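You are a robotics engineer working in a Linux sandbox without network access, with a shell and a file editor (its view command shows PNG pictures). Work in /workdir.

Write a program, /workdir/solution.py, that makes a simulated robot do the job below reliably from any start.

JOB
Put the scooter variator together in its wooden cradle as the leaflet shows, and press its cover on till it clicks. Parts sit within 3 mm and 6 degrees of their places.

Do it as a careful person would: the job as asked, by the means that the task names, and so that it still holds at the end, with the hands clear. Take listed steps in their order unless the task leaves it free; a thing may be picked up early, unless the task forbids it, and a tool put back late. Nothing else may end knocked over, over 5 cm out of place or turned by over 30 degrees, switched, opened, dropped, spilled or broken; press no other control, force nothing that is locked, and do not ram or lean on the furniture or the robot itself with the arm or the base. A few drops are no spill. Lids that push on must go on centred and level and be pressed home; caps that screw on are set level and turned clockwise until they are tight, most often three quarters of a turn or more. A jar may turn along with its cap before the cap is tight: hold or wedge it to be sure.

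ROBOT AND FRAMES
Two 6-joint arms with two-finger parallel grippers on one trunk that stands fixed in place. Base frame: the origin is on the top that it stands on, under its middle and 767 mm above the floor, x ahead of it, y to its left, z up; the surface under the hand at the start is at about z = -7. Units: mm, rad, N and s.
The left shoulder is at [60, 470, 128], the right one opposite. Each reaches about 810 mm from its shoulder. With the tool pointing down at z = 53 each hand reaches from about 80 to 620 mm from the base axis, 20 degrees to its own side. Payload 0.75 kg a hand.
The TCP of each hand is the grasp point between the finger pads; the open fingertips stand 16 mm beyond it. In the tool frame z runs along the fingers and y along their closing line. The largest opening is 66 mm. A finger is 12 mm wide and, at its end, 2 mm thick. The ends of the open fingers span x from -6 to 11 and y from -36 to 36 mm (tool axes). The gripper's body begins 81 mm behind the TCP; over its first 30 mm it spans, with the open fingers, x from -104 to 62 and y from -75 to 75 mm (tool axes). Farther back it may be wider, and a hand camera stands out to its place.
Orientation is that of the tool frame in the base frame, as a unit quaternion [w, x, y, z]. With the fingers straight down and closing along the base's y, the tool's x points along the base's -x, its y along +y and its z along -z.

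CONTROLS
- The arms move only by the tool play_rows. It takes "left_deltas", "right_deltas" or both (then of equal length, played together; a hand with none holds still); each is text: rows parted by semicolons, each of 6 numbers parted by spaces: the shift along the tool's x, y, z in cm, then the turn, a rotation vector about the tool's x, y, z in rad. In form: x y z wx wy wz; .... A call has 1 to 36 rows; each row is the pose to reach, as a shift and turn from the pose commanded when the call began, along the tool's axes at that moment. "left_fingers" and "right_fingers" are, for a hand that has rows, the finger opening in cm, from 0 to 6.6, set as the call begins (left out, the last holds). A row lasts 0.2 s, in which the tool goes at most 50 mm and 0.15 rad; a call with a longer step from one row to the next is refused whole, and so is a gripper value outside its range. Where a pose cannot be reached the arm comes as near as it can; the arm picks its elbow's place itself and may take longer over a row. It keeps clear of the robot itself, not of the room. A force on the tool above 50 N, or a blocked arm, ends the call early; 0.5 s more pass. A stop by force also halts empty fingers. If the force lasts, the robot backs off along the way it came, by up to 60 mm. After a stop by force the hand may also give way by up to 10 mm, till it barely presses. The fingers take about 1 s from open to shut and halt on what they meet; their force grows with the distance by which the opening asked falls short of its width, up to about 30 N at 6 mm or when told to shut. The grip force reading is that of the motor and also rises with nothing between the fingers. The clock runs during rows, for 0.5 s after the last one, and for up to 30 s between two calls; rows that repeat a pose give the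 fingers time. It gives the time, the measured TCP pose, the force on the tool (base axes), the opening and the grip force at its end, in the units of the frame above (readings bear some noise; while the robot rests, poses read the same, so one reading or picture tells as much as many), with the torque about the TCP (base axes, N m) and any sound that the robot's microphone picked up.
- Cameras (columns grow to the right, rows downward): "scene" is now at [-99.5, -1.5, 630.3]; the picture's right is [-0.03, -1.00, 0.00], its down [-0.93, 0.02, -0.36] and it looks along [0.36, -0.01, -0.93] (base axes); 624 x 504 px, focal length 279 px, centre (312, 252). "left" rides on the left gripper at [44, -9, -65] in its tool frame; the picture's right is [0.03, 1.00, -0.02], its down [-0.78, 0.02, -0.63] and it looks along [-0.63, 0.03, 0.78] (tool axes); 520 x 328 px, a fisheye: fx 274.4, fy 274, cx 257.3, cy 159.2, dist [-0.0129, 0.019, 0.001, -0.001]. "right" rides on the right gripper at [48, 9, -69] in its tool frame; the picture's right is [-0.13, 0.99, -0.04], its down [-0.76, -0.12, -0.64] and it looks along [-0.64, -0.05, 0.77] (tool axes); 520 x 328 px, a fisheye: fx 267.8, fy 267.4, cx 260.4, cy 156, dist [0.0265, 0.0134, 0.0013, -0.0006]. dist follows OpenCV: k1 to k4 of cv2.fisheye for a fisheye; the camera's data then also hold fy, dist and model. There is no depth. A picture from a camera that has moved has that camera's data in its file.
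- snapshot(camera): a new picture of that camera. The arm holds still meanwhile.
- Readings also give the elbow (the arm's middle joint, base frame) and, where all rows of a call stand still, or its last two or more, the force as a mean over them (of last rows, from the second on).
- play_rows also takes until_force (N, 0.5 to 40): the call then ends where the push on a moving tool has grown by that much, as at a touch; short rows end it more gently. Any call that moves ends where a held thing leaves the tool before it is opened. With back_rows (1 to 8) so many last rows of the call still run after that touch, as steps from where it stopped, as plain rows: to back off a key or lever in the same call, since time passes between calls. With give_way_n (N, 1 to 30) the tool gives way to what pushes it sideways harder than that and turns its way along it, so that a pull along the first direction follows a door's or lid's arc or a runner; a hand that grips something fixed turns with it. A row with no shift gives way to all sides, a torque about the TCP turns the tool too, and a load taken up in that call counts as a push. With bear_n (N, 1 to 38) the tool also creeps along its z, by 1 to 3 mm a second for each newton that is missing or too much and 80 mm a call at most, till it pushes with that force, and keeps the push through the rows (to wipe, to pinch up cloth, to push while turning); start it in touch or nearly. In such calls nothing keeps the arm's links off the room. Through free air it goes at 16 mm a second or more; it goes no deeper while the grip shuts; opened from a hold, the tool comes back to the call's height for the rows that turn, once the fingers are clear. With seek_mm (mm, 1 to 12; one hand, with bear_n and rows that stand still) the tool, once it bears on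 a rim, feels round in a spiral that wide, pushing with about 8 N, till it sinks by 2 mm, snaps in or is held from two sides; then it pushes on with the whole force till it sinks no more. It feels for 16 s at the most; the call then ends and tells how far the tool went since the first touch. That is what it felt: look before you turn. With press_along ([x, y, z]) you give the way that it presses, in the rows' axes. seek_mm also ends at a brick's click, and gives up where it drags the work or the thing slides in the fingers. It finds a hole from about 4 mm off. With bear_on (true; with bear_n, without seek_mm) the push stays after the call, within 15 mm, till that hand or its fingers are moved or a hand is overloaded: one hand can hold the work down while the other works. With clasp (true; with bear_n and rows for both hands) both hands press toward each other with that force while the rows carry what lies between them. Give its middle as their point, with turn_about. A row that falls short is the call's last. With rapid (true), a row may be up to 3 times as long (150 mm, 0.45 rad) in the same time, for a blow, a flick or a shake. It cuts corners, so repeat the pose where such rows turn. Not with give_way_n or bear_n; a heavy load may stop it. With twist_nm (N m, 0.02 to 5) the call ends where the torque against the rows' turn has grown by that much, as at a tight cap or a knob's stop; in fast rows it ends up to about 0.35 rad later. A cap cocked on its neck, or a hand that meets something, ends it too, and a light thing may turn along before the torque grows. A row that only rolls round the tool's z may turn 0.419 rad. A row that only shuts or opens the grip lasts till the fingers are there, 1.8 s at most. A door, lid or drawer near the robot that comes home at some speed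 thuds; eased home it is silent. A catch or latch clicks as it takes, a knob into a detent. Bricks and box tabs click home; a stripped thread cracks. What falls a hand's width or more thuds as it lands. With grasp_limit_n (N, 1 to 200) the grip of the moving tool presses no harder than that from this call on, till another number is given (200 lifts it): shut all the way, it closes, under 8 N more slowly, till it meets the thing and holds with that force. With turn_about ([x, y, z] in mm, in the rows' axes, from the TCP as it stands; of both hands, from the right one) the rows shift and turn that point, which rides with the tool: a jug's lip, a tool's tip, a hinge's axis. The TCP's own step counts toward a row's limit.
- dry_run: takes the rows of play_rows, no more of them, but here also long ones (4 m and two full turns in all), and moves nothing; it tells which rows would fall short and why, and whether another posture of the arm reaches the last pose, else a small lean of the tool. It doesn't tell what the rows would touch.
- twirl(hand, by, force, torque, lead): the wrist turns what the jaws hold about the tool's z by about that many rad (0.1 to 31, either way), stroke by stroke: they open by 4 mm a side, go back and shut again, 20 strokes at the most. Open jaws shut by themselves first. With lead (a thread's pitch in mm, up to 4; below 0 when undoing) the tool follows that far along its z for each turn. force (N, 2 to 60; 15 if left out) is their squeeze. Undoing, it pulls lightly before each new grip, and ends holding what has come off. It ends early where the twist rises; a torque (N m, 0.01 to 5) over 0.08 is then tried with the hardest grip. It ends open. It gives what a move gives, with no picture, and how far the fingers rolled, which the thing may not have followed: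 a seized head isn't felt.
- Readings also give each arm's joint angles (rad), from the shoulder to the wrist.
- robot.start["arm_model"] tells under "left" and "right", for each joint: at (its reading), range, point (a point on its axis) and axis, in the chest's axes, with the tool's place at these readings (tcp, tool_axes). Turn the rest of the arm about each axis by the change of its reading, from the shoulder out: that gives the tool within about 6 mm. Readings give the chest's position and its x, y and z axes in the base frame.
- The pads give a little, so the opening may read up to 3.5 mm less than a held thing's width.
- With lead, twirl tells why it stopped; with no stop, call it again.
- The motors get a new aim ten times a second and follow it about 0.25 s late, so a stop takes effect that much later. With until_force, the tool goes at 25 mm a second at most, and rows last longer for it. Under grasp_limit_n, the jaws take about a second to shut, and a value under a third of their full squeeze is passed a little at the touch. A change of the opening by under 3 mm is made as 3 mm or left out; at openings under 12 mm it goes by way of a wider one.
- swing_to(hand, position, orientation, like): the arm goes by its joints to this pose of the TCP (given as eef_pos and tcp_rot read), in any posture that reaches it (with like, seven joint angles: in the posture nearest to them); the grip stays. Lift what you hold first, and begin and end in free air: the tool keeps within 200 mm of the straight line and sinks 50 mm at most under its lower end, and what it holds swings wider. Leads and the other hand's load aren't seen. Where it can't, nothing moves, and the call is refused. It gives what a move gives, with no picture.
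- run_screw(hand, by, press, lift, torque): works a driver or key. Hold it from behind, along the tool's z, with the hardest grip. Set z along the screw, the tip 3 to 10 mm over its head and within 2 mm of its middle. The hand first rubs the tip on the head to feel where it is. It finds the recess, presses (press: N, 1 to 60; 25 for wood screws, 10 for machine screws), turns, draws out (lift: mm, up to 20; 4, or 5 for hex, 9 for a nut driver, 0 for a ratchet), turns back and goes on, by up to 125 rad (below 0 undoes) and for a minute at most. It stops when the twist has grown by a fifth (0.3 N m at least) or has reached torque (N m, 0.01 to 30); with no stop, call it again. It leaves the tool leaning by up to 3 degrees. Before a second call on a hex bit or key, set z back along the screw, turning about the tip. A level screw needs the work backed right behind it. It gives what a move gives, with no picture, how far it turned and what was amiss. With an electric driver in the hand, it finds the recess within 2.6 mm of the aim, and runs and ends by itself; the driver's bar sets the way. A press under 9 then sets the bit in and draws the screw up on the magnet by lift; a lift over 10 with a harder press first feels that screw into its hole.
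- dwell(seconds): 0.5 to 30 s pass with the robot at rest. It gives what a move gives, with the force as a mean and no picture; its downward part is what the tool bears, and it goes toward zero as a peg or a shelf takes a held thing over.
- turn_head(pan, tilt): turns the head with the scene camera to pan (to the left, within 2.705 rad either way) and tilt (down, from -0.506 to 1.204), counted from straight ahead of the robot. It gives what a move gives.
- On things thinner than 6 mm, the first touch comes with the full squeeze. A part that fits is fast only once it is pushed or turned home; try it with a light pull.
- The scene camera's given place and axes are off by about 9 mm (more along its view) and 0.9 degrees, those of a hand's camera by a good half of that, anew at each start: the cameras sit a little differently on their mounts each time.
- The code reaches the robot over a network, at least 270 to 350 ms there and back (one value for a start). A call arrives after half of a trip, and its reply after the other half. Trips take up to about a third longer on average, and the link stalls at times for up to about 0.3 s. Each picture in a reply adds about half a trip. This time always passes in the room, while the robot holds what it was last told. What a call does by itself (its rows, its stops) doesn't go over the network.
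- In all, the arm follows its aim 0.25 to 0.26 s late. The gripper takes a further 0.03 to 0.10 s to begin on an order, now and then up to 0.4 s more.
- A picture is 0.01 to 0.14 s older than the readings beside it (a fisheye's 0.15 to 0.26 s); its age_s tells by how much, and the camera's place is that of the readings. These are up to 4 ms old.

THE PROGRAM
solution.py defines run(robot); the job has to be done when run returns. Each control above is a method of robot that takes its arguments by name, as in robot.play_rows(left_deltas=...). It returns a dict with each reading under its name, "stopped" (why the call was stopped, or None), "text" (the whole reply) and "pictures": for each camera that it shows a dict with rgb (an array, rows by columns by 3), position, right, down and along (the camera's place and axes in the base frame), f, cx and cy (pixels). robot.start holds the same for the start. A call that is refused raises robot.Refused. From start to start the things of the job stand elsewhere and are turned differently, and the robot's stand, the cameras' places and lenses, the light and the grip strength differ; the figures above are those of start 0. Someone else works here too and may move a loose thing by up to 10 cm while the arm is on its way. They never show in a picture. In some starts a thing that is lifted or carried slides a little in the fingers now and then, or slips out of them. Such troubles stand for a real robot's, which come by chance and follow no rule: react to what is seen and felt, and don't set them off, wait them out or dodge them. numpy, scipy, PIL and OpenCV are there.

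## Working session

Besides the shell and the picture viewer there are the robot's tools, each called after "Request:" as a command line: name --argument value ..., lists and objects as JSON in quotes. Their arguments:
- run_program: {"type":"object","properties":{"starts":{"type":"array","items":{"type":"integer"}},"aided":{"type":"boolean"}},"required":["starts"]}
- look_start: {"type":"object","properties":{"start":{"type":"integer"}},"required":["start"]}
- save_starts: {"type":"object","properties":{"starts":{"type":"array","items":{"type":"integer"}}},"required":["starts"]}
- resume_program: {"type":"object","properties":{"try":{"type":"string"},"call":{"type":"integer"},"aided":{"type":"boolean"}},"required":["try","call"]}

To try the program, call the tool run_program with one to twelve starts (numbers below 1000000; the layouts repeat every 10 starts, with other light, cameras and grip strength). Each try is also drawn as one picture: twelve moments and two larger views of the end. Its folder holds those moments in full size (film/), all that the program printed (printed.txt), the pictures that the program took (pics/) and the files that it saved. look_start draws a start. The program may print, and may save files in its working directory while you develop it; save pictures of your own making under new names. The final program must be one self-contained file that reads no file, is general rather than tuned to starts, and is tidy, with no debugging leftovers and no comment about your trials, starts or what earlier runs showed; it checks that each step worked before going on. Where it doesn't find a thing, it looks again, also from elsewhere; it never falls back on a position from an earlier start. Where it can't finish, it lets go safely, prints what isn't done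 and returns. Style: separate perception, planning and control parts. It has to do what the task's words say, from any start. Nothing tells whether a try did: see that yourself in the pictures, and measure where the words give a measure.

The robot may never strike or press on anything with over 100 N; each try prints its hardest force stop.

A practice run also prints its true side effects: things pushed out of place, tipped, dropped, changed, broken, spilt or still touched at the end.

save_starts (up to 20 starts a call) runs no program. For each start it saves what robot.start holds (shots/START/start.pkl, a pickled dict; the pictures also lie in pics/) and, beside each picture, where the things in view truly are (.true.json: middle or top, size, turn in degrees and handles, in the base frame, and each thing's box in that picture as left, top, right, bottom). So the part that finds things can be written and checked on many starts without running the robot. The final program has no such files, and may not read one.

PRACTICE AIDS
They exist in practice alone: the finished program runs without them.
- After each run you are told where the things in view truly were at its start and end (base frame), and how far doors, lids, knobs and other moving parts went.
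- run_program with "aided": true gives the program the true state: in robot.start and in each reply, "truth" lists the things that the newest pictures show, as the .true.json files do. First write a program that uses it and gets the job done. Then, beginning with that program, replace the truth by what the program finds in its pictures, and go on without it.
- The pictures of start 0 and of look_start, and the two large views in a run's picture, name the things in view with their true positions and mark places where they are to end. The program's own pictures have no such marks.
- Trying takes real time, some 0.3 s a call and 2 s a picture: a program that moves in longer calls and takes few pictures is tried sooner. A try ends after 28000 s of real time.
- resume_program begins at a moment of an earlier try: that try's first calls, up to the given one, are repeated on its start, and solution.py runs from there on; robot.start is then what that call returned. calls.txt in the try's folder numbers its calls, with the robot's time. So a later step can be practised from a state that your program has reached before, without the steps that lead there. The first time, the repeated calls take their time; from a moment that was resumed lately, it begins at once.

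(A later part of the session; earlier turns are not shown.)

```bash
cd /workdir && cat src/20_* src/25_* src/28_* src/35_*
```

```text
# ======================================================================================
# Perception: pictures
# ======================================================================================

def sample(image, pixels):
    """Bilinear image values at pixel positions of any shape (..., 2)."""
    flat = np.asarray(pixels, np.float32).reshape(-1, 2)
    padded = np.zeros((len(flat) // 1024 + 1, 1024, 2), np.float32)
    padded.reshape(-1, 2)[:len(flat)] = flat
    values = cv2.remap(image, padded, None, cv2.INTER_LINEAR)
    values = values.reshape(-1, *image.shape[2:])[:len(flat)]
    return values.reshape(pixels.shape[:-1] + image.shape[2:])


def blur(image, sigma):
    return cv2.GaussianBlur(image.astype(np.float32), (0, 0), sigma)


def gradients(image, sigma):
    """Colour change per pixel, rightward and downward."""
    soft = blur(image, sigma)
    return [cv2.Scharr(soft, -1, *order, scale=1 / 32) for order in ((1, 0), (0, 1))]


def disc(radius):
    return cv2.getStructuringElement(cv2.MORPH_ELLIPSE, (2 * radius + 1, 2 * radius + 1))


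def told_camera_pose(picture):
    axes = np.transpose([picture["right"], picture["down"], picture["along"]])
    return pose_of(Rotation.from_matrix(axes).as_matrix(), picture["position"])


class Lens:
    """A pinhole or fisheye projection."""

    def __init__(self, picture):
        self.focal = np.array([picture["f"], picture.get("fy", picture["f"])])
        self.centre = np.array([picture["cx"], picture["cy"]])
        self.fisheye = picture.get("model") == "fisheye"
        self.terms = [*picture["dist"][::-1], 1.0] if self.fisheye else None

    def project(self, points):
        radius = np.hypot(points[..., 0], points[..., 1]) + 1e-9
        angle = np.minimum(np.arctan2(radius, points[..., 2]), 1.5)
        reach = angle * np.polyval(self.terms, angle ** 2) if self.fisheye else np.tan(angle)
        return points[..., :2] * (reach / radius)[..., None] * self.focal + self.centre

    def rays(self, pixels):
        flat = (np.asarray(pixels, float) - self.centre) / self.focal
        reach = length(flat) + 1e-9
        angle = reach if self.fisheye else np.arctan(reach)
        for _ in range(8 if self.fisheye else 0):
            angle = reach / np.polyval(self.terms, angle ** 2)
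        return np.concatenate([flat * (np.sin(angle) / reach)[..., None], np.cos(angle)[..., None]], -1)


class View:
    """A picture with the pose of its camera; for a hand camera also the state of that hand."""

    def __init__(self, picture, rig=None, joints=None, opening=None):
        self.rgb, self.lens = np.ascontiguousarray(picture["rgb"]), Lens(picture)
        self.picture, self.rig, self.joints, self.opening = picture, rig, joints, opening
        self.camera = told_camera_pose(picture)
        if rig:
            self.place()

    def place(self):
        """Takes over the present calibration of the arm."""
        self.tool = self.rig.tool_pose(self.joints)
        self.camera = self.tool @ self.rig.mount
        vars(self).pop("clear", None)

    @property
    def eye(self):
        return self.camera[:3, 3]

    def project(self, points):
        return self.lens.project((points - self.eye) @ self.camera[:3, :3])

    def rays(self, pixels):
        return self.lens.rays(pixels) @ self.camera[:3, :3].T

    def on_level(self, pixels, height):
        """Where the pixels' rays meet a level plane."""
        rays = self.rays(pixels)
        return self.eye + rays * ((height - self.eye[2]) / np.minimum(rays[..., 2], -0.05))[..., None]

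    @cached_property
    def evened(self):
        """The picture with its contrast evened out between light and dark."""
        return np.sqrt(self.rgb + np.float32(16)) * 24

    @cached_property
    def gradients(self):
        return gradients(self.evened, 0.7)

    @cached_property
    def grain(self):
        """The size of the gradient where the picture shows nothing but noise."""
        right, down = self.gradients
        return 1.0 + float(np.percentile(np.hypot(length(right), length(down))[:120], 25))

    @cached_property
    def edge_field(self):
        return edge_field(*self.gradients, 2.5 * self.grain)

    @cached_property
    def clear(self):
        """1 where the picture shows the room, 0 on the fingers and along the border."""
        mask = np.zeros(self.rgb.shape[:2], np.float32)
        mask[1:-1, 1:-1] = 1
        if self.rig:
            sections = np.array([Fingers(self.opening).section(depth) for depth in range(0, 96, 5)])
            for side in (1, -1):
                pixels = np.round(self.project(apply(self.tool, sections * (1, side, 1)))).astype(np.int32)
                for pair in itertools.pairwise(pixels):
                    cv2.fillConvexPoly(mask, cv2.convexHull(np.vstack(pair)), 0)
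        return cv2.erode(mask, disc(2))

    def shows(self, points):
        return sample(self.clear, self.project(np.asarray(points, float))) > 0.99

    def edge_strength(self, pixels, normals):
        """How much more the colour changes along the given directions than across them."""
        right, down = (sample(gradient, pixels) for gradient in self.gradients)
        cos, sin = normals[..., :1], normals[..., 1:]
        excess = (right * cos + down * sin) ** 2 - (down * cos - right * sin) ** 2
        return np.sqrt(np.maximum(excess.sum(-1), 0))


def edge_field(right, down, floor):
    """Edge directions as vectors of twice the angle; of length 1 where contrast is well over floor."""
    xx, yy, xy = (right * right).sum(-1), (down * down).sum(-1), (right * down).sum(-1)
    return np.dstack([xx - yy, 2 * xy]) / (xx + yy + floor ** 2)[..., None]


# ======================================================================================
# Perception: fitting edge models
# ======================================================================================

SIGHT_STEPS = np.r_[0.5, np.arange(1, 12), np.arange(12, 48, 1.6)]


def visible_edges(thing, view, blockers=()):
    """Points, pixels, picture normals and pixels per mm of the edge samples that a view shows."""
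    edges = np.vstack([thing.shape.edges, thing.shape.outlines(thing.to_own(view.eye))])
    edges = edges[view.shows(thing.to_base(edges[:, :3]))]
    points = thing.to_base(edges[:, :3])
    sight = points[:, None] + unit(view.eye - points)[:, None] * SIGHT_STEPS[:, None]
    free = ~np.any([body.contains(sight).any(1) for body in (thing, *blockers)], axis=0)
    points, tangents = points[free], edges[free, 3:] @ thing.pose[:3, :3].T
    pixels = view.project(points)
    along = view.project(points + 0.5 * tangents) - view.project(points - 0.5 * tangents)
    return points, pixels, unit(along)[:, ::-1] * (1, -1), length(along)


def doubled(normals):
    return np.c_[normals[:, 0] ** 2 - normals[:, 1] ** 2, 2 * normals[:, 0] * normals[:, 1]]


def nearest_edges(view, pixels, normals, reach):
    """For each sample, how far along its normal the picture's edge lies, and how sure that is."""
    offsets = np.arange(-reach - 0.5, reach + 0.6, 0.5)
    profile = view.edge_strength(pixels[:, None] + normals[:, None] * offsets[:, None], normals[:, None])
    before, here, after = profile[:, :-2], profile[:, 1:-1], profile[:, 2:]
    appeal = np.sqrt(here) * ((here > before) & (here >= after)) * np.exp(-(offsets[1:-1] / reach) ** 2)
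    best = np.arange(len(pixels)), appeal.argmax(1)
    before, here, after = before[best], here[best], after[best]
    between = 0.25 * (after - before) / np.maximum(2 * here - before - after, 1e-6)
    sureness = (appeal[best] > 0) * here ** 2 / (here ** 2 + (3 * view.grain) ** 2)
    return offsets[1:-1][best[1]] + np.clip(between, -0.25, 0.25), sureness


def assess(thing, views, blockers=()):
    """Sets the share of the thing's edges that the views bear out, and the evidence for it."""
    agreed = total = 0.0
    for view in views:
        _, pixels, normals, lengths = visible_edges(thing, view, blockers)
        agreed += (sample(view.edge_field, pixels) * doubled(normals)).sum(1) @ lengths
        total += lengths.sum()
    thing.match, thing.evidence = agreed / max(total, 25.0), agreed - 0.3 * total
    return thing


def fit(guess, views, freedom, reaches=(4, 3, 2, 1.5, 1.5), blockers=(), axes=np.eye(3), prior=None):
    """Moves a thing until its edges lie on those of the views.

    freedom gives the likely departure from prior (by default the guess): three shifts and
    three turns along axes, and optionally the scale.
    """
    freedom = np.r_[freedom, 0.0][:7]
    prior, thing = prior or guess, guess.at(guess.pose)
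    for reach in reaches:
        rows, misses, weights = [], [], []
        for view in views:
            points, pixels, normals, _ = visible_edges(thing, view, blockers)
            miss, sureness = nearest_edges(view, pixels, normals, reach)
            pull = np.stack([((view.project(points + 0.1 * e) - pixels) * normals).sum(1) * 10
                             for e in np.eye(3)], 1)
            lever = points - thing.position
            rows.append(np.c_[pull @ axes, np.cross(lever, pull) @ axes, (pull * lever).sum(1)])
            misses.append(miss)
            weights.append(sureness)
        rows, misses, weights = np.vstack(rows) * freedom, np.hstack(misses), np.hstack(weights)
        gone = np.r_[(thing.position - prior.position) @ axes,
                     untwist(thing.pose @ inverse(prior.pose))[3:] @ axes, thing.scale / prior.scale - 1]
        gone, step = gone / np.where(freedom > 0, freedom, np.inf), np.zeros(7)
        for tolerance in (reach, reach / 2, reach / 3):
            weighted = rows.T * (weights / (1 + ((misses - rows @ step) / tolerance) ** 2))
            step = np.linalg.solve(weighted @ rows + np.eye(7), weighted @ misses - gone)
        step = step * freedom
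        rotation = turn(axes @ step[3:6], 1.0)[:3, :3] @ thing.pose[:3, :3]
        thing = Thing(thing.shape, pose_of(rotation, thing.position + axes @ step[:3]),
                      thing.scale * (1 + step[6]))
    return assess(thing, views, blockers)


def sweep(guesses, views, offsets, softness=1.0, blockers=()):
    """Tries each guess at each offset; returns the guesses at their best offsets, best first."""
    fields = [blur(view.edge_field, softness) for view in views]
    found = []
    for guess in guesses:
        votes = np.zeros(len(offsets))
        for view, soft in zip(views, fields):
            points, _, normals, lengths = (part[::2] for part in visible_edges(guess, view, blockers))
            moved = sample(soft, view.project(points + offsets[:, None]))
            votes += ((moved * doubled(normals)).sum(-1) - 0.2) @ lengths
        found.append(guess.at(shift(*offsets[votes.argmax()]) @ guess.pose))
        found[-1].evidence = votes.max()
    return sorted(found, key=lambda thing: -thing.evidence)


def level_offsets(radius, step):
    steps = np.arange(-np.floor(radius / step), np.floor(radius / step) + 1) * step
    offsets = grid(steps, steps, [0])
    return offsets[length(offsets) <= radius + 0.01]


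# ======================================================================================
# Perception: the bench
# ======================================================================================

class Bench:
    """What is known of the work place: the board, the fixtures round it and the parts."""

    def __init__(self, board, shoulders):
        self.board, self.table = board, board.position[2] - BOARD.thickness
        self.pulley, self.loose, self.fitted, self.stands = None, [], [], []
        feet = [shift(*shoulder[:2]) for shoulder in shoulders]
        self.fixtures = [Thing(Shape(drum(55, -10, 25), drum(35, 0, 700),
                                     *[block(115, 115, -10, 20, pose=foot) for foot in feet],
                                     *[drum(85, 0, 170, foot) for foot in feet]), np.eye(4))]

    @property
    def leaflet(self):
        """The space kept free for the leaflet, which leans back from the board's far edge."""
        lean = shift(BOARD.half_x + 2) @ turn(Y, 33 * DEG) @ shift(40)
        return Thing(Shape(block(40, 255, -40, 350, pose=lean)), self.board.pose, self.board.scale)

    @property
    def parts(self):
        return [*filter(None, [self.pulley]), *self.fitted, *self.loose]

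    def missing(self, shape):
        return shape.count - sum(part.shape is shape for part in self.parts)

    def forget(self, part):
        (self.loose if part in self.loose else self.fitted).remove(part)

    def move_pulley(self, pulley):
        for part in self.fitted:
            part.pose = pulley.pose @ inverse(self.pulley.pose) @ part.pose
        self.pulley = pulley

    def move_board(self, board):
        for thing in (*self.parts, *self.stands):
            if self.off_board(thing.position) < 0:
                thing.pose = board.pose @ inverse(self.board.pose) @ thing.pose
        self.board = board

    def free_seats(self, shape):
        seats = [self.pulley.pose @ pose_of(seat[:3, :3], seat[:3, 3] * self.pulley.scale) for seat in shape.seats]
        return [seat for seat in seats
                if not any(part.shape is shape and length(part.position - seat[:3, 3]) < 8 for part in self.fitted)]

    def free_spots(self, part):
        """The roomiest places on the board to set a part down."""
        points = self.ground(5.0)
        aside = np.abs(self.board.to_own(points)[..., None, :2] - BOARD.grooves[:, :2]) - (11, BOARD.groove_half)
        rooms = [-self.off_board(points), aside.max(-1).min(-1), self.leaflet.distance(points) / 3]
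        rooms += [thing.distance(points + 8 * Z) / 2 for thing in (*self.parts, *self.stands, *self.fixtures)
                  if thing is not part]
        room, spots = np.min(rooms, axis=0), []
        while len(spots) < 4 and room.max() > part.shape.girth + 2:
            spots.append(points.reshape(-1, 3)[room.argmax()])
            room[length(points - spots[-1]) < 60] = 0
        return spots

    def on_pulley(self, part):
        return length((part.position - self.pulley.position)[:2]) < PULLEY.cradle_outer * part.scale

    def others(self, part):
        """The parts near enough to hide the given one."""
        return [other for other in self.parts if other is not part and other.distance(part.position) < 70]

    def off_board(self, points):
        """How far points lie outside the board's outline; below zero within it."""
        return (np.abs(self.board.to_own(points)[..., :2]) - (BOARD.half_x, BOARD.half_y)).max(-1)

    def wedges(self, part):
        """Whether the part is a roller that lies across a groove, its faces pinched by the rails."""
        aside = np.abs(self.board.to_own(part.position) - BOARD.grooves)
        return (part.shape is ROLLER and abs(part.pose[:3, 1] @ self.board.pose[:3, 0]) > 0.97
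                and (aside < (4, BOARD.groove_half + 6, 14)).all(1).any())

    def level(self, points):
        """The height of the board or the table under points."""
        return np.where(self.off_board(points) < 0, self.board.position[2], self.table)

    def ground(self, cell, middle=None, reach=130):
        """A map of points on the board and the table: all round the board, or round a point."""
        xs, ys = np.arange(-300, 190, cell), np.arange(-420, 480, cell)
        if middle is not None:
            xs, ys = apply(inverse(self.board.pose), middle)[:2, None] + np.arange(-reach, reach, cell)
        points = apply(self.board.pose, grid(xs, ys, [0])).reshape(len(xs), len(ys), 3)
        points[..., 2] = self.level(points)
        return points

    def distance(self, points, ignore=()):
        """How far points are from everything but the ignored things."""
        bodies = [self.board, self.leaflet, *self.fixtures, *self.stands]
        bodies += [part for part in self.parts if length(points - part.position).min() < 110]
        return np.min([points[..., 2] - self.table,
                       *[body.distance(points) for body in bodies if body not in ignore]], axis=0)


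# ======================================================================================
# Perception: finding the parts
# ======================================================================================

def overhead(views, points):
    """Colours and edge field of the views merged on a map; what lies at its points comes out sharp."""
    colours, edges = (np.zeros((*points.shape[:2], depth), np.float32) for depth in (3, 2))
    total = 1e-6
    for view in views:
        pixels, sight = view.project(points), view.eye - points
        weight = np.clip(unit(sight)[..., 2] - 0.4, 0, 1) * (200 / length(sight)) ** 4
        weight = np.float32(weight * (sample(view.clear, pixels) > 0.99))[..., None]
        image = sample(view.evened, pixels)
        colours += weight * image
        edges += weight * edge_field(*gradients(image, 0.6), 2.5 * view.grain)
        total = total + weight
    return colours / total, edges / (total + 0.03)


def roundness(edges, radius, width):
    """For each cell of an edge field, the share of a circle round it that runs along edges."""
    steps = np.arange(-int(radius + 2 * width), int(radius + 2 * width) + 1)
    spokes = grid(steps, steps)[:, ::-1]
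    band = np.exp(-0.5 * ((length(spokes) - radius) / width) ** 2)
    kernels = (doubled(unit(spokes)).T * band / band.sum()).reshape(2, len(steps), len(steps))
    return sum(cv2.filter2D(edges[..., k], -1, kernels[k]) for k in (0, 1))


def peaks(score, points, floor, spacing):
    """The points at which a map's score is highest within spacing cells, best first."""
    found = (score > floor) & (score == cv2.dilate(score, disc(spacing)))
    return points[found][np.argsort(-score[found])]


def likely_spots(shape, scale, colours, edges, points):
    """Points of a merged map that have the shape's girth and, for small parts, its colour."""
    cell = length(points[1, 0, :2] - points[0, 0, :2])
    score = np.maximum(roundness(edges, shape.girth * scale / cell, (1 + shape.girth / 40) / cell), 0)
    if shape is ROLLER:
        yellow = blur(shape.tint(colours), 3 / cell)
        score *= np.clip(cv2.morphologyEx(yellow, cv2.MORPH_TOPHAT, disc(round(15 / cell))) / 90, 0, 1) ** 2
    if shape is SLIDE:
        white = blur(shape.tint(colours), 0.8)
        lighter = np.minimum(white - 2.0 * cv2.medianBlur(np.uint8(white / 2), round(14 / cell) * 2 + 1),
                             cv2.morphologyEx(white, cv2.MORPH_TOPHAT, disc(round(10 / cell))))
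        angular = blur(length(edges), 4 / cell) - length(blur(edges, 4 / cell)) / 2
        score = angular * np.sqrt(blur(np.maximum(lighter, 0), 3.5 / cell) / 100)
    return peaks(score, points, 0.12, round(shape.girth / cell))


def best_views(views, point, blockers, count=4):
    """Near views of a point, from different sides."""
    def hidden(view):
        sight = point + np.outer(np.arange(10, 120, 3), unit(view.eye - point))
        return any(body.contains(sight).any() for body in blockers)

    def appeal(view):
        novelty = min([0.7, *(angle_between(view.eye - point, other.eye - point) for other in chosen)])
        return (0.4 + novelty) / length(view.eye - point) ** 2

    chosen, rest = [], [view for view in views if view.shows(point) and unit(view.eye - point)[2] > 0.35
                        and not hidden(view)]
    while rest and len(chosen) < count:
        chosen.append(rest.pop(np.argmax([appeal(view) for view in rest])))
    return chosen


def locate(shape, scale, ground, views, blockers=(), radius=6.5):
    """The way of resting near a point on the ground that the views bear out best."""
    guesses = [Thing(shape, pose_of(rest[:3, :3], ground + scale * rest[:3, 3]), scale) for rest in shape.rests]
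    rivals = []
    for guess in sweep(guesses, views, level_offsets(radius, 1.5), 1.0, blockers):
        if len(rivals) < 6 and all(length(untwist(inverse(rival.pose) @ guess.pose)[3:]) > 0.6 for rival in rivals):
            rivals.append(guess)
    fits = [fit(guess, views, (3, 3, 2, 0.02, 0.02, 0.2), (3, 2, 1.5, 1.5), blockers) for guess in rivals]
    return max(fits, key=lambda thing: thing.evidence)


FOUND = 0.36        # the least match that counts as seeing a part
SURE = 0.5          # the same in views from close by
MAP_HEIGHT = 13.5   # all parts have their widest outline at about this height


def find_board(views, height):
    """The blue patch whose outline comes closest to a rectangle of the board's size."""
    cell, best = 2.0, None
    plane = grid(np.arange(-100, 700, cell), np.arange(-600, 600, cell), [height]).reshape(-1, int(1200 / cell), 3)
    blueness = blur(np.log1p(overhead(views, plane)[0]) @ np.float32([-2, 0, 2]), 1.0)
    for threshold in np.arange(-0.2, 1.0, 0.04):
        mask = cv2.morphologyEx(np.uint8(blueness > threshold), cv2.MORPH_OPEN, disc(1))
        for outline in cv2.findContours(mask, cv2.RETR_EXTERNAL, cv2.CHAIN_APPROX_SIMPLE)[0]:
            if cv2.contourArea(outline) * cell ** 2 < BOARD.half_x * BOARD.half_y:
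                continue
            corners = cv2.boxPoints(cv2.minAreaRect(outline))[:, ::-1] * cell + plane[0, 0, :2]
            short, long = sorted(np.diff(corners[:3], axis=0), key=length)
            scales = np.array([length(short) / BOARD.half_x, length(long) / BOARD.half_y]) / 2
            filled = cv2.contourArea(cv2.convexHull(outline)) * cell ** 2 / length(short) / length(long)
            match = 1 - np.abs(np.log(scales)).sum() - 3 * (1 - filled)
            if match > (best.match if best else 0.65):
                pose = shift(*corners.mean(0), height) @ turn(Z, wrap(heading(short), np.pi))
                best = Thing(BOARD, pose, scales[1], match)
    return best


def measure_board(bench, views):
    """Finds the exact place of the board, and from its size that of the parts."""
    rough = find_board(views, bench.table + BOARD.thickness) or bench.board
    fits = [fit(Thing(BOARD, rough.pose, rough.scale + more), views, (5, 5, 1, 0, 0, 0.02, 0.03), (8, 6, 4, 3, 2, 1.5))
            for more in (0, 0.015, 0.03)]
    board = max(fits, key=lambda board: board.match)
    if board.match < FOUND:
        raise Setback("the parts board was not found")
    return board


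def find_pulley(bench, views):
    points = bench.ground(1.25, bench.board.position) + MAP_HEIGHT * Z
    for spot in likely_spots(PULLEY, bench.board.scale, *overhead(views, points), points)[:3]:
        seeing = best_views(views, spot, (), 10)
        pulley = locate(PULLEY, bench.board.scale, spot - MAP_HEIGHT * Z, seeing[:5])
        if pulley.match > FOUND:
            return fit(pulley, seeing, (2, 2, 2, 0.005, 0.005, 0.05, 0.003))
    raise Setback("the pulley was not found")


def take_stock(bench, views, middle=None):
    """Strikes out the loose parts that have gone, and adds those that have turned up."""
    points = bench.ground(1.25, middle) + MAP_HEIGHT * Z
    merged, scale = overhead(views, points), bench.pulley.scale
    for part in list(bench.loose):
        seeing = best_views(views, part.position, bench.others(part))
        if len(seeing) > 1 and not bench.on_pulley(part) and (middle is None or length((part.position - middle)[:2]) < 70):
            if fit(part, seeing, (1, 1, 1, 0.01, 0.01, 0.05), (3, 2, 1.5), bench.others(part)).match < FOUND:
                bench.loose.remove(part)
    for shape in (COVER, PLATE, ROLLER, SLIDE):
        tries = bench.missing(shape) + 8
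        for spot in likely_spots(shape, scale, *merged, points):
            if bench.missing(shape) < 1 or not tries:
                break
            near = [part for part in bench.parts if part.distance(spot) < 70]
            if bench.distance(spot[None])[0] > 2 and (seeing := best_views(views, spot, near)):
                tries -= 1
                part = locate(shape, scale, spot - MAP_HEIGHT * Z, seeing, near)
                LOG('   cand',shape.name,spot,len(seeing),round(part.match,2))
                if part.match > (FOUND if len(seeing) > 1 else SURE):
                    bench.loose.append(part)
                    if shape is PLATE and part.position[2] > bench.board.position[2] + 5:
                        bench.stands = [Thing(STAND, part.pose, scale)]
```

```bash
cd /workdir && cat src/40_* src/50_* src/55_*
```

```text
# ======================================================================================
# Perception: the assembly and the part in the fingers
# ======================================================================================

def track_pulley(bench, views):
    """Takes in how the pulley has turned in its cradle, and how the board has moved with all on it."""
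    old = bench.pulley
    moved = sweep([old], views, level_offsets(20, 1.5), 1.5, bench.fitted)[0]
    guesses = [old.at(moved.pose @ turn(Z, angle * DEG)) for angle in range(-24, 25, 2)]
    guess = sweep(guesses, views, level_offsets(1.5, 0.75), 1.0, bench.fitted)[0]
    inside = [part.at(guess.pose @ inverse(old.pose) @ part.pose) for part in bench.fitted]
    pulley = fit(guess, views, (1, 1, 0.5, 0.002, 0.002, 0.03), blockers=inside)
    LOG('  track',untwist(inverse(old.pose)@pulley.pose)*K6,'%.2f'%pulley.match)
    if pulley.match < FOUND:
        raise Setback("the pulley is no longer where it was")
    way = (pulley.position - old.position)[:2]
    if length(way) > 2.5:
        board = bench.board.at(shift(*way) @ bench.board.pose)
        bench.move_board(fit(board, views, (0.1, 0.1, 0, 0, 0, 0.03), (8, 6, 4, 3, 2, 1.5)))
    bench.move_pulley(pulley)


def sits(part, seat):
    """Whether a part is well within what its seat allows."""
    miss = inverse(seat) @ part.pose
    if part.shape is ROLLER:
        angle = np.arccos(min(1.0, abs(miss[1, 1])))
    elif part.shape is COVER:
        angle = angle_between(miss[:3, 2], Z)
    else:
        angle = min(length(untwist(miss @ twin)[3:]) for twin in part.shape.twins)
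    return length(miss[:2, 3]) < 2.4 and miss[2, 3] < part.shape.play[0] and angle < part.shape.play[1] * DEG


def track_cover(bench, views):
    """Whether the cover lies on the pulley; once it is down, it shows where the hidden pulley is."""
    bench.fitted = [part for part in bench.fitted if part.shape is not COVER]
    seat = bench.free_seats(COVER)[0]
    guess = sweep([Thing(COVER, seat, bench.pulley.scale)], views, level_offsets(20, 1.5), 1.5)[0]
    cover = fit(guess, views, (2, 2, 2, 0.05, 0.05, 0), (8, 6, 4, 3, 2, 1.5))
    way = shift(*(cover.position - seat[:3, 3])[:2])
    if cover.match > SURE and sits(cover, way @ seat):
        bench.move_pulley(bench.pulley.at(way @ bench.pulley.pose))
    return cover.match > SURE


def find_stray(bench, shape, views):
    """The best guess at a part that lies askew in or on the pulley."""
    steps, scale = np.arange(-63, 64, 1.5), bench.pulley.scale
    points = bench.pulley.to_base(grid(steps, steps, np.arange(-9, 20, 1.5)))
    points = points[sum(view.shows(points) for view in views) > 1]
    score = sum(sample(blur(shape.tint(view.evened), 6) * view.clear, view.project(points)) for view in views)
    score /= sum(view.shows(points) for view in views)
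    taken, fits = [part.position for part in bench.parts if part.shape is shape], []
    for _ in range(3):
        for spot in taken:
            score[length(points - spot) < 12] = -np.inf
        taken.append(points[score.argmax()])
        guesses = [Thing(shape, shift(*taken[-1]) @ tumble, scale) for tumble in shape.tumbles]
        for guess in sweep(guesses, views, grid(*[np.arange(-4, 4.1, 2)] * 3), 2.0)[:12]:
            fits.append(fit(guess, views, (3, 3, 3, 0.3, 0.3, 0.3), (6, 5, 4, 3, 2, 1.5, 1.5), bench.others(guess)))
        if max(part.match for part in fits) > SURE:
            break
    return max(fits, key=lambda part: part.evidence)


def check_seats(bench, shape, views):
    """Takes in which seats hold a part of this shape; those that sit badly count as loose."""
    bench.fitted = [part for part in bench.fitted if part.shape is not shape]
    bench.loose = [part for part in bench.loose if part.shape is not shape or not bench.on_pulley(part)]
    under, seats = [bench.pulley, *bench.fitted], bench.free_seats(shape)

    def take_in(part):
        LOG('    seen',REL(bench.pulley,part),'%.2f'%part.match,any(sits(part,seat) for seat in seats)) if part.match>0.4 else 0
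        if part.match > SURE:
            (bench.fitted if any(sits(part, seat) for seat in seats) else bench.loose).append(part)
        return part.match > SURE

    for seat in seats:
        take_in(fit(Thing(shape, seat, bench.pulley.scale), views, (1.5, 1.5, 1, 0.02, 0.02, 0.06), blockers=under))
    while shape.count > 1 and bench.missing(shape) > 0 and take_in(find_stray(bench, shape, views)):
        pass


def sight_load(load, view):
    """The held part as the hand's camera shows it; load is where it was last, in the tool frame."""
    return fit(load.at(view.tool @ load.pose), [view], (1, 0.3, 0.5, 0.02, 0.1, 0.03), axes=view.tool[:3, :3])


# ======================================================================================
# Planning
# ======================================================================================

WIDE = 66.0                             # the largest finger opening
HOVER = 32.0                            # the height from which parts are picked up and put in
fingers_at = cache(Fingers)
OPEN_HAND = fingers_at(WIDE)
SIGHT_LINE = unit(np.array([-0.52, 0.0, 0.85]))     # from a hand camera, past the fingertips


def hand_pose(tips, yaw, pitch=0.0, roll=0.0):
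    """The tool pose with its fingertips at a point; a positive pitch turns the camera downward."""
    return shift(*tips) @ turn(Z, yaw) @ turn(Y, np.pi + pitch) @ turn(X, roll) @ shift(*-Fingers.tips)


def parking_pose(rig):
    return hand_pose(rig.chain.shoulder + (230, 0, 45), 0)


def tips_of(pose):
    return apply(pose, Fingers.tips)


def clearance(bench, pose, fingers, ignore=()):
    """The gap between the hand and anything else, less an allowance that grows toward the wrist."""
    allowance = 0.04 * (Fingers.tips[2] - fingers.surface[:, 2])
    return (bench.distance(apply(pose, fingers.surface), ignore) - allowance).min()


def straight(start, goal, step):
    """Poses that take the fingertips along a line, ending with goal."""
    spin, way = untwist(inverse(start) @ goal)[3:], tips_of(goal) - tips_of(start)
    count = int(max(length(way) / step, length(spin) / min(0.12, step / 100))) + 1
    return [pose_of(start[:3, :3], tips_of(start) + way * k / count) @ turn(spin, k / count)
            @ shift(*-Fingers.tips) for k in range(1, count + 1)]


def crossing(rig, start, goal):
    """Like straight, but the hand turns the way that its joints allow."""
    first, last, way = rig.joints_for(start), rig.joints_for(goal), tips_of(goal) - tips_of(start)
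    shares = np.linspace(0, 1, 9)
    spin = max(length(untwist(inverse(a) @ b)[3:]) for a, b in
               itertools.pairwise(rig.tool_pose(first + (last - first) * share) for share in shares))
    shares = np.linspace(0, 1, int(max(length(way) / 30, spin * 8 / 0.135)) + 2)[1:]
    return [pose_of(rig.tool_pose(first + (last - first) * share)[:3, :3], tips_of(start) + way * share)
            @ shift(*-Fingers.tips) for share in shares]


def playable(rig, poses):
    joints = np.array([rig.joints_for(pose) for pose in poses])
    rooms = [rig.chain.room(angles) for angles in joints]
    return min(rooms) >= min(0, rooms[0]) and np.abs(np.diff(joints, axis=0)).max(initial=0) < 0.6


def plan_route(rig, bench, start, goal, opening, load=None):
    """The lowest safe way up, across and down to goal; load is a held thing, in the tool frame.

    Where the hand has no room to turn on that way, it does so high over its own side of the board.
    """
    fingers, shoulder, top = Fingers(opening), rig.chain.shoulder, max(tips_of(start)[2], tips_of(goal)[2])

    def gap(pose):
        carried = [bench.distance(apply(pose, load.to_base(load.shape.edges[::3, :3]))).min()] if load else []
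        return min([clearance(bench, pose, fingers), *carried])

    def in_the_open(pose):
        spot = bench.board.to_base((-15, 150 * np.sign(shoulder[1]), 120))
        swing = turn(Z, heading(spot - shoulder) - heading(tips_of(pose) - shoulder))
        return shift(*spot) @ swing @ shift(*-tips_of(pose)) @ pose

    best, widest = None, min(1.0, gap(start) - 2)
    ways = [([], more) for more in (-np.inf, -60, -30, 0, 15, 30, 50, 80, 120)]
    for detour, more in ways + [([in_the_open(start), in_the_open(goal)], more) for more in (0, 40, 80)]:
        up, over = (shift(z=max(0, top + more - tips_of(pose)[2])) @ pose for pose in (start, goal))
        across = [pose for pair in itertools.pairwise([up, *detour, over]) for pose in crossing(rig, *pair)]
        route = [*straight(start, up, 20)[:-1], up, *across[:-1], over, *straight(over, goal, 20)]
        if playable(rig, [start, *route]) and (narrowest := min(map(gap, [up, *across]))) > widest + len(detour):
            best, widest = route, narrowest
        if widest > 9:
            break
    return best


def viewpoint(rig, target, distance, yaw, pitch, roll=0.0):
    """The tool pose from which the camera sees target between the open fingers."""
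    rotation = hand_pose((0, 0, 0), yaw, pitch, roll)[:3, :3]
    return pose_of(rotation, target - rotation @ (rig.mount[:3, 3] * (1, 0, 1) + SIGHT_LINE * distance))


def usable(rig, bench, pose, gap=12):
    return rig.room(pose) > 0.12 and clearance(bench, pose, OPEN_HAND) > gap


def plan_survey(rig, bench, variant=0):
    """Viewpoints that show this hand's side of the bench from many directions."""
    side = np.sign(rig.chain.shoulder[1])
    spots = [(40, 330), (-60, 300), (-170, 240), (-50, 180), (50, 200), (60, 70), (-30, 60), (-160, 110),
             (-140, -20), (-50, 130), (-150, 190), (0, 260), (-110, 280), (70, 320)]
    poses = []
    for index, (x, y) in enumerate(spots):
        target = apply(bench.board.pose, (x, y if side > 0 else -0.8 * y, 0))
        phase = index / (len(spots) - 1)
        wish = np.array([(phase - 0.5) * 4.2 * side * (-1) ** variant, (0.45, 0.0, 0.25)[(index + variant) % 3],
                         (-0.3, 0.3)[index % 2], 215])
        options = wish + grid(np.arange(-1.5, 1.6, 0.25), (0, -0.2, 0.2), (0, -wish[2]), (0, 30))
        for yaw, pitch, roll, distance in options[np.argsort(np.abs(options - wish) @ (1, 2, 2, 0.01))]:
            pose = viewpoint(rig, target, distance, heading(target - rig.chain.shoulder) + yaw, pitch, roll)
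            if usable(rig, bench, pose, 35) and apply(pose, OPEN_HAND.surface)[:, 2].min() > bench.table + 95:
                poses.append(pose)
                break
    return poses


def plan_looks(rig, bench, start, target, nearest, count=3):
    """Viewpoints that show a point from different sides, with little travel between them."""
    options = []
    for distance, yaw, pitch, roll in grid(nearest + np.array([0, 30, 70]), np.arange(12) * 30 * DEG,
                                           (-0.3, 0.0, 0.3, 0.6), (-0.4, 0.0, 0.4)):
        pose = viewpoint(rig, target, distance, yaw, pitch, roll)
        sight = unit(apply(pose, rig.mount[:3, 3]) - target)
        if rig.room(pose) > 0.12 and sight[2] > 0.6:
            options.append((pose, sight, rig.joints_for(pose), distance / 150 + abs(sight[2] - 0.83)))
    poses, sights, joints = [], [], rig.joints_for(start)
    subjects = [part for part in bench.parts if part.distance(target) < 5]
    while options and len(poses) < count:
        options.sort(key=lambda option: min([0.8, *(angle_between(option[1], s) for s in sights)])
                     - option[3] - 0.08 * length(option[2] - joints))
        while options:
            pose, sight, reached, _ = options.pop()
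            line = target + np.outer(range(25, 120, 5), sight)
            if usable(rig, bench, pose) and bench.distance(line, subjects).min() > 5:
                poses, sights, joints = [*poses, pose], [*sights, sight], reached
                break
    return poses


def plan_rocking(rig, bench, pose, roller):
    """Tool poses that roll a held roller to and fro along its groove, by about a turn in all."""
    axis, poses = roller.pose[:3, 1], []
    for side in (1, -1):
        out = []
        for angle in side * np.arange(0, 0.5, 0.08):
            rolled = shift(*roller.position + 6 * angle * np.cross(axis, Z)) @ turn(axis, angle)
            rolled = rolled @ shift(*-roller.position) @ pose
            if out and (rig.room(rolled) < 0.08 or clearance(bench, rolled, fingers_at(2 * ROLLER.radius)) < 0):
                break
            out.append(rolled)
        poses += (out + out[-2::-1])[1:]
    return [pose, *poses * (72 // max(len(poses), 1))]


@dataclass
class Transfer:
    """A way to move a part: the hand, its pose and opening for the grasp, and the part's pose at the end."""
    rig: Rig
    part: Thing
    grasp: np.ndarray
    width: float
    opening: float
    goal: np.ndarray


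def grasps(part, grips):
    """Tool poses that pinch a part between opposite sides, with the width between them."""
    for (axis, width, depth), side, pitch in itertools.product(grips, (1, -1), range(-40, 49, 8)):
        across = side * part.pose[:3, :3] @ axis
        if abs(across[2]) < 0.5:
            down = unit(across * across[2] - Z)
            rotation = pose_of(np.c_[np.cross(across, down), across, down]) @ turn(Y, pitch * DEG)
            if part.shape is ROLLER:
                tips = part.position + depth * rotation[:3, 2]
            else:
                tips = part.to_base(part.shape.pinch * Z) + (4 * length(rotation[:2, 2]) - depth) * Z
            yield shift(*tips) @ rotation @ shift(*-Fingers.tips), width * part.scale


def strain(rig, pose, lean=52 * DEG):
    """How awkward a working pose is: tilted, or near the end of the arm's range."""
    if -pose[2, 2] < np.cos(lean) or abs(pose[2, 1]) > 0.5:
        return np.inf
    room = min(rig.room(pose), rig.room(shift(z=1.5 * HOVER) @ pose))
    return 4 * (1 + pose[2, 2]) + 3 * max(0, 0.6 - room) if room > 0.1 else np.inf


class Planner:
    """Chooses how to move a part. The first rig is preferred; after setbacks the choice is varied."""

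    def __init__(self, rigs, bench, setbacks=0):
        self.rigs, self.bench = rigs, bench
        self.variety, self.random = min(0.1 * setbacks, 0.5), np.random.default_rng(setbacks)

    def transfer(self, part, goals, grips=None, lean=52 * DEG):
        """The easiest way to bring a part to one of the goal poses, or None; lean limits the tilt there."""
        def cramp(pose, opening):
            gap = clearance(self.bench, pose, fingers_at(opening), [part])
            return 0.3 * max(0, 3 - gap) if gap > 0.6 else np.inf

        best, least = None, np.inf
        starts = [(strain(rig, grasp) + 0.3 * rank + self.random.uniform(0, self.variety), rig, grasp, width)
                  for rank, rig in enumerate(self.rigs) for grasp, width in grasps(part, grips or part.shape.grips)]
        for cost, rig, grasp, width in sorted(starts, key=lambda start: start[0]):
            if cost >= least:
                break
            more, opening = min((cramp(grasp, width + spare) + 2 / spare, width + spare) for spare in (4.0, 9.0))
            hold = inverse(part.pose) @ grasp
            for goal in goals if cost + more < least else ():
                total = cost + more + 1.5 * strain(rig, goal @ hold, lean)
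                if total < least and (total := total + cramp(goal @ hold, width + 3)) < least:
                    best, least = Transfer(rig, part, grasp, width, opening, goal), total
        return best

    def fitting(self, part):
        """A move into a free seat. Rollers are let go just above it, as the fingers don't fit the channel."""
        shape = part.shape
        goals = [shift(z=3 * (shape is ROLLER)) @ seat @ twin
                 for seat in self.bench.free_seats(shape) for twin in shape.twins]
        choices = [shape.grips[:1], [ROLLER.shallow_grip]] if shape is ROLLER else [shape.grips]
        return next(filter(None, (self.transfer(part, goals, grips, 26 * DEG) for grips in choices)), None)

    def unwedging(self, roller):
        """A move that takes a roller by its rim and lays it along the rails."""
        goals = [roller.pose @ turn(roller.pose[2, :3], side * np.pi / 2) for side in (1, -1)]
        return self.transfer(roller, goals, ROLLER.grips[1:2])

    def turning(self, part):
        """A move to a free spot: one that rights the part if possible, else one that prepares for that."""
        spots = self.bench.free_spots(part)
        if move := self.righting(part, spots):
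            return move
        goals = self.rests(part, spots[:2], part.shape.rests)
        moves = filter(None, (self.transfer(part, [goals[k]]) for k in self.random.permutation(len(goals))))
        for move in itertools.islice(moves, 12):
            if self.fitting(part.at(move.goal)) or self.righting(part.at(move.goal), spots):
                return move
        return self.transfer(part, goals)

    def righting(self, part, spots):
        """A move that turns a part toward its proper face; it may fall the last few degrees."""
        merit = part.shape.uprightness
        rests = [rest for rest in part.shape.rests if merit(rest) > merit(part.pose) + 0.1]
        moves = (self.transfer(part, self.rests(part, spots, rests, short * DEG)) for short in (4, 10, 16))
        return next(filter(None, moves), None) if rests else None

    @staticmethod
    def rests(part, spots, rests, short=0.0):
        """Poses on the spots, each that angle short of the turn from the part's present face to a rest."""
        poses = [rest @ twin for rest in rests[::2] for twin in part.shape.twins]
        return [shift(*spot + part.scale * pose[:3, 3])
                @ turn(np.cross(pose[:3, :3] @ part.pose[2, :3], Z), short) @ pose_of(pose[:3, :3])
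                for spot in spots for pose in poses]
```

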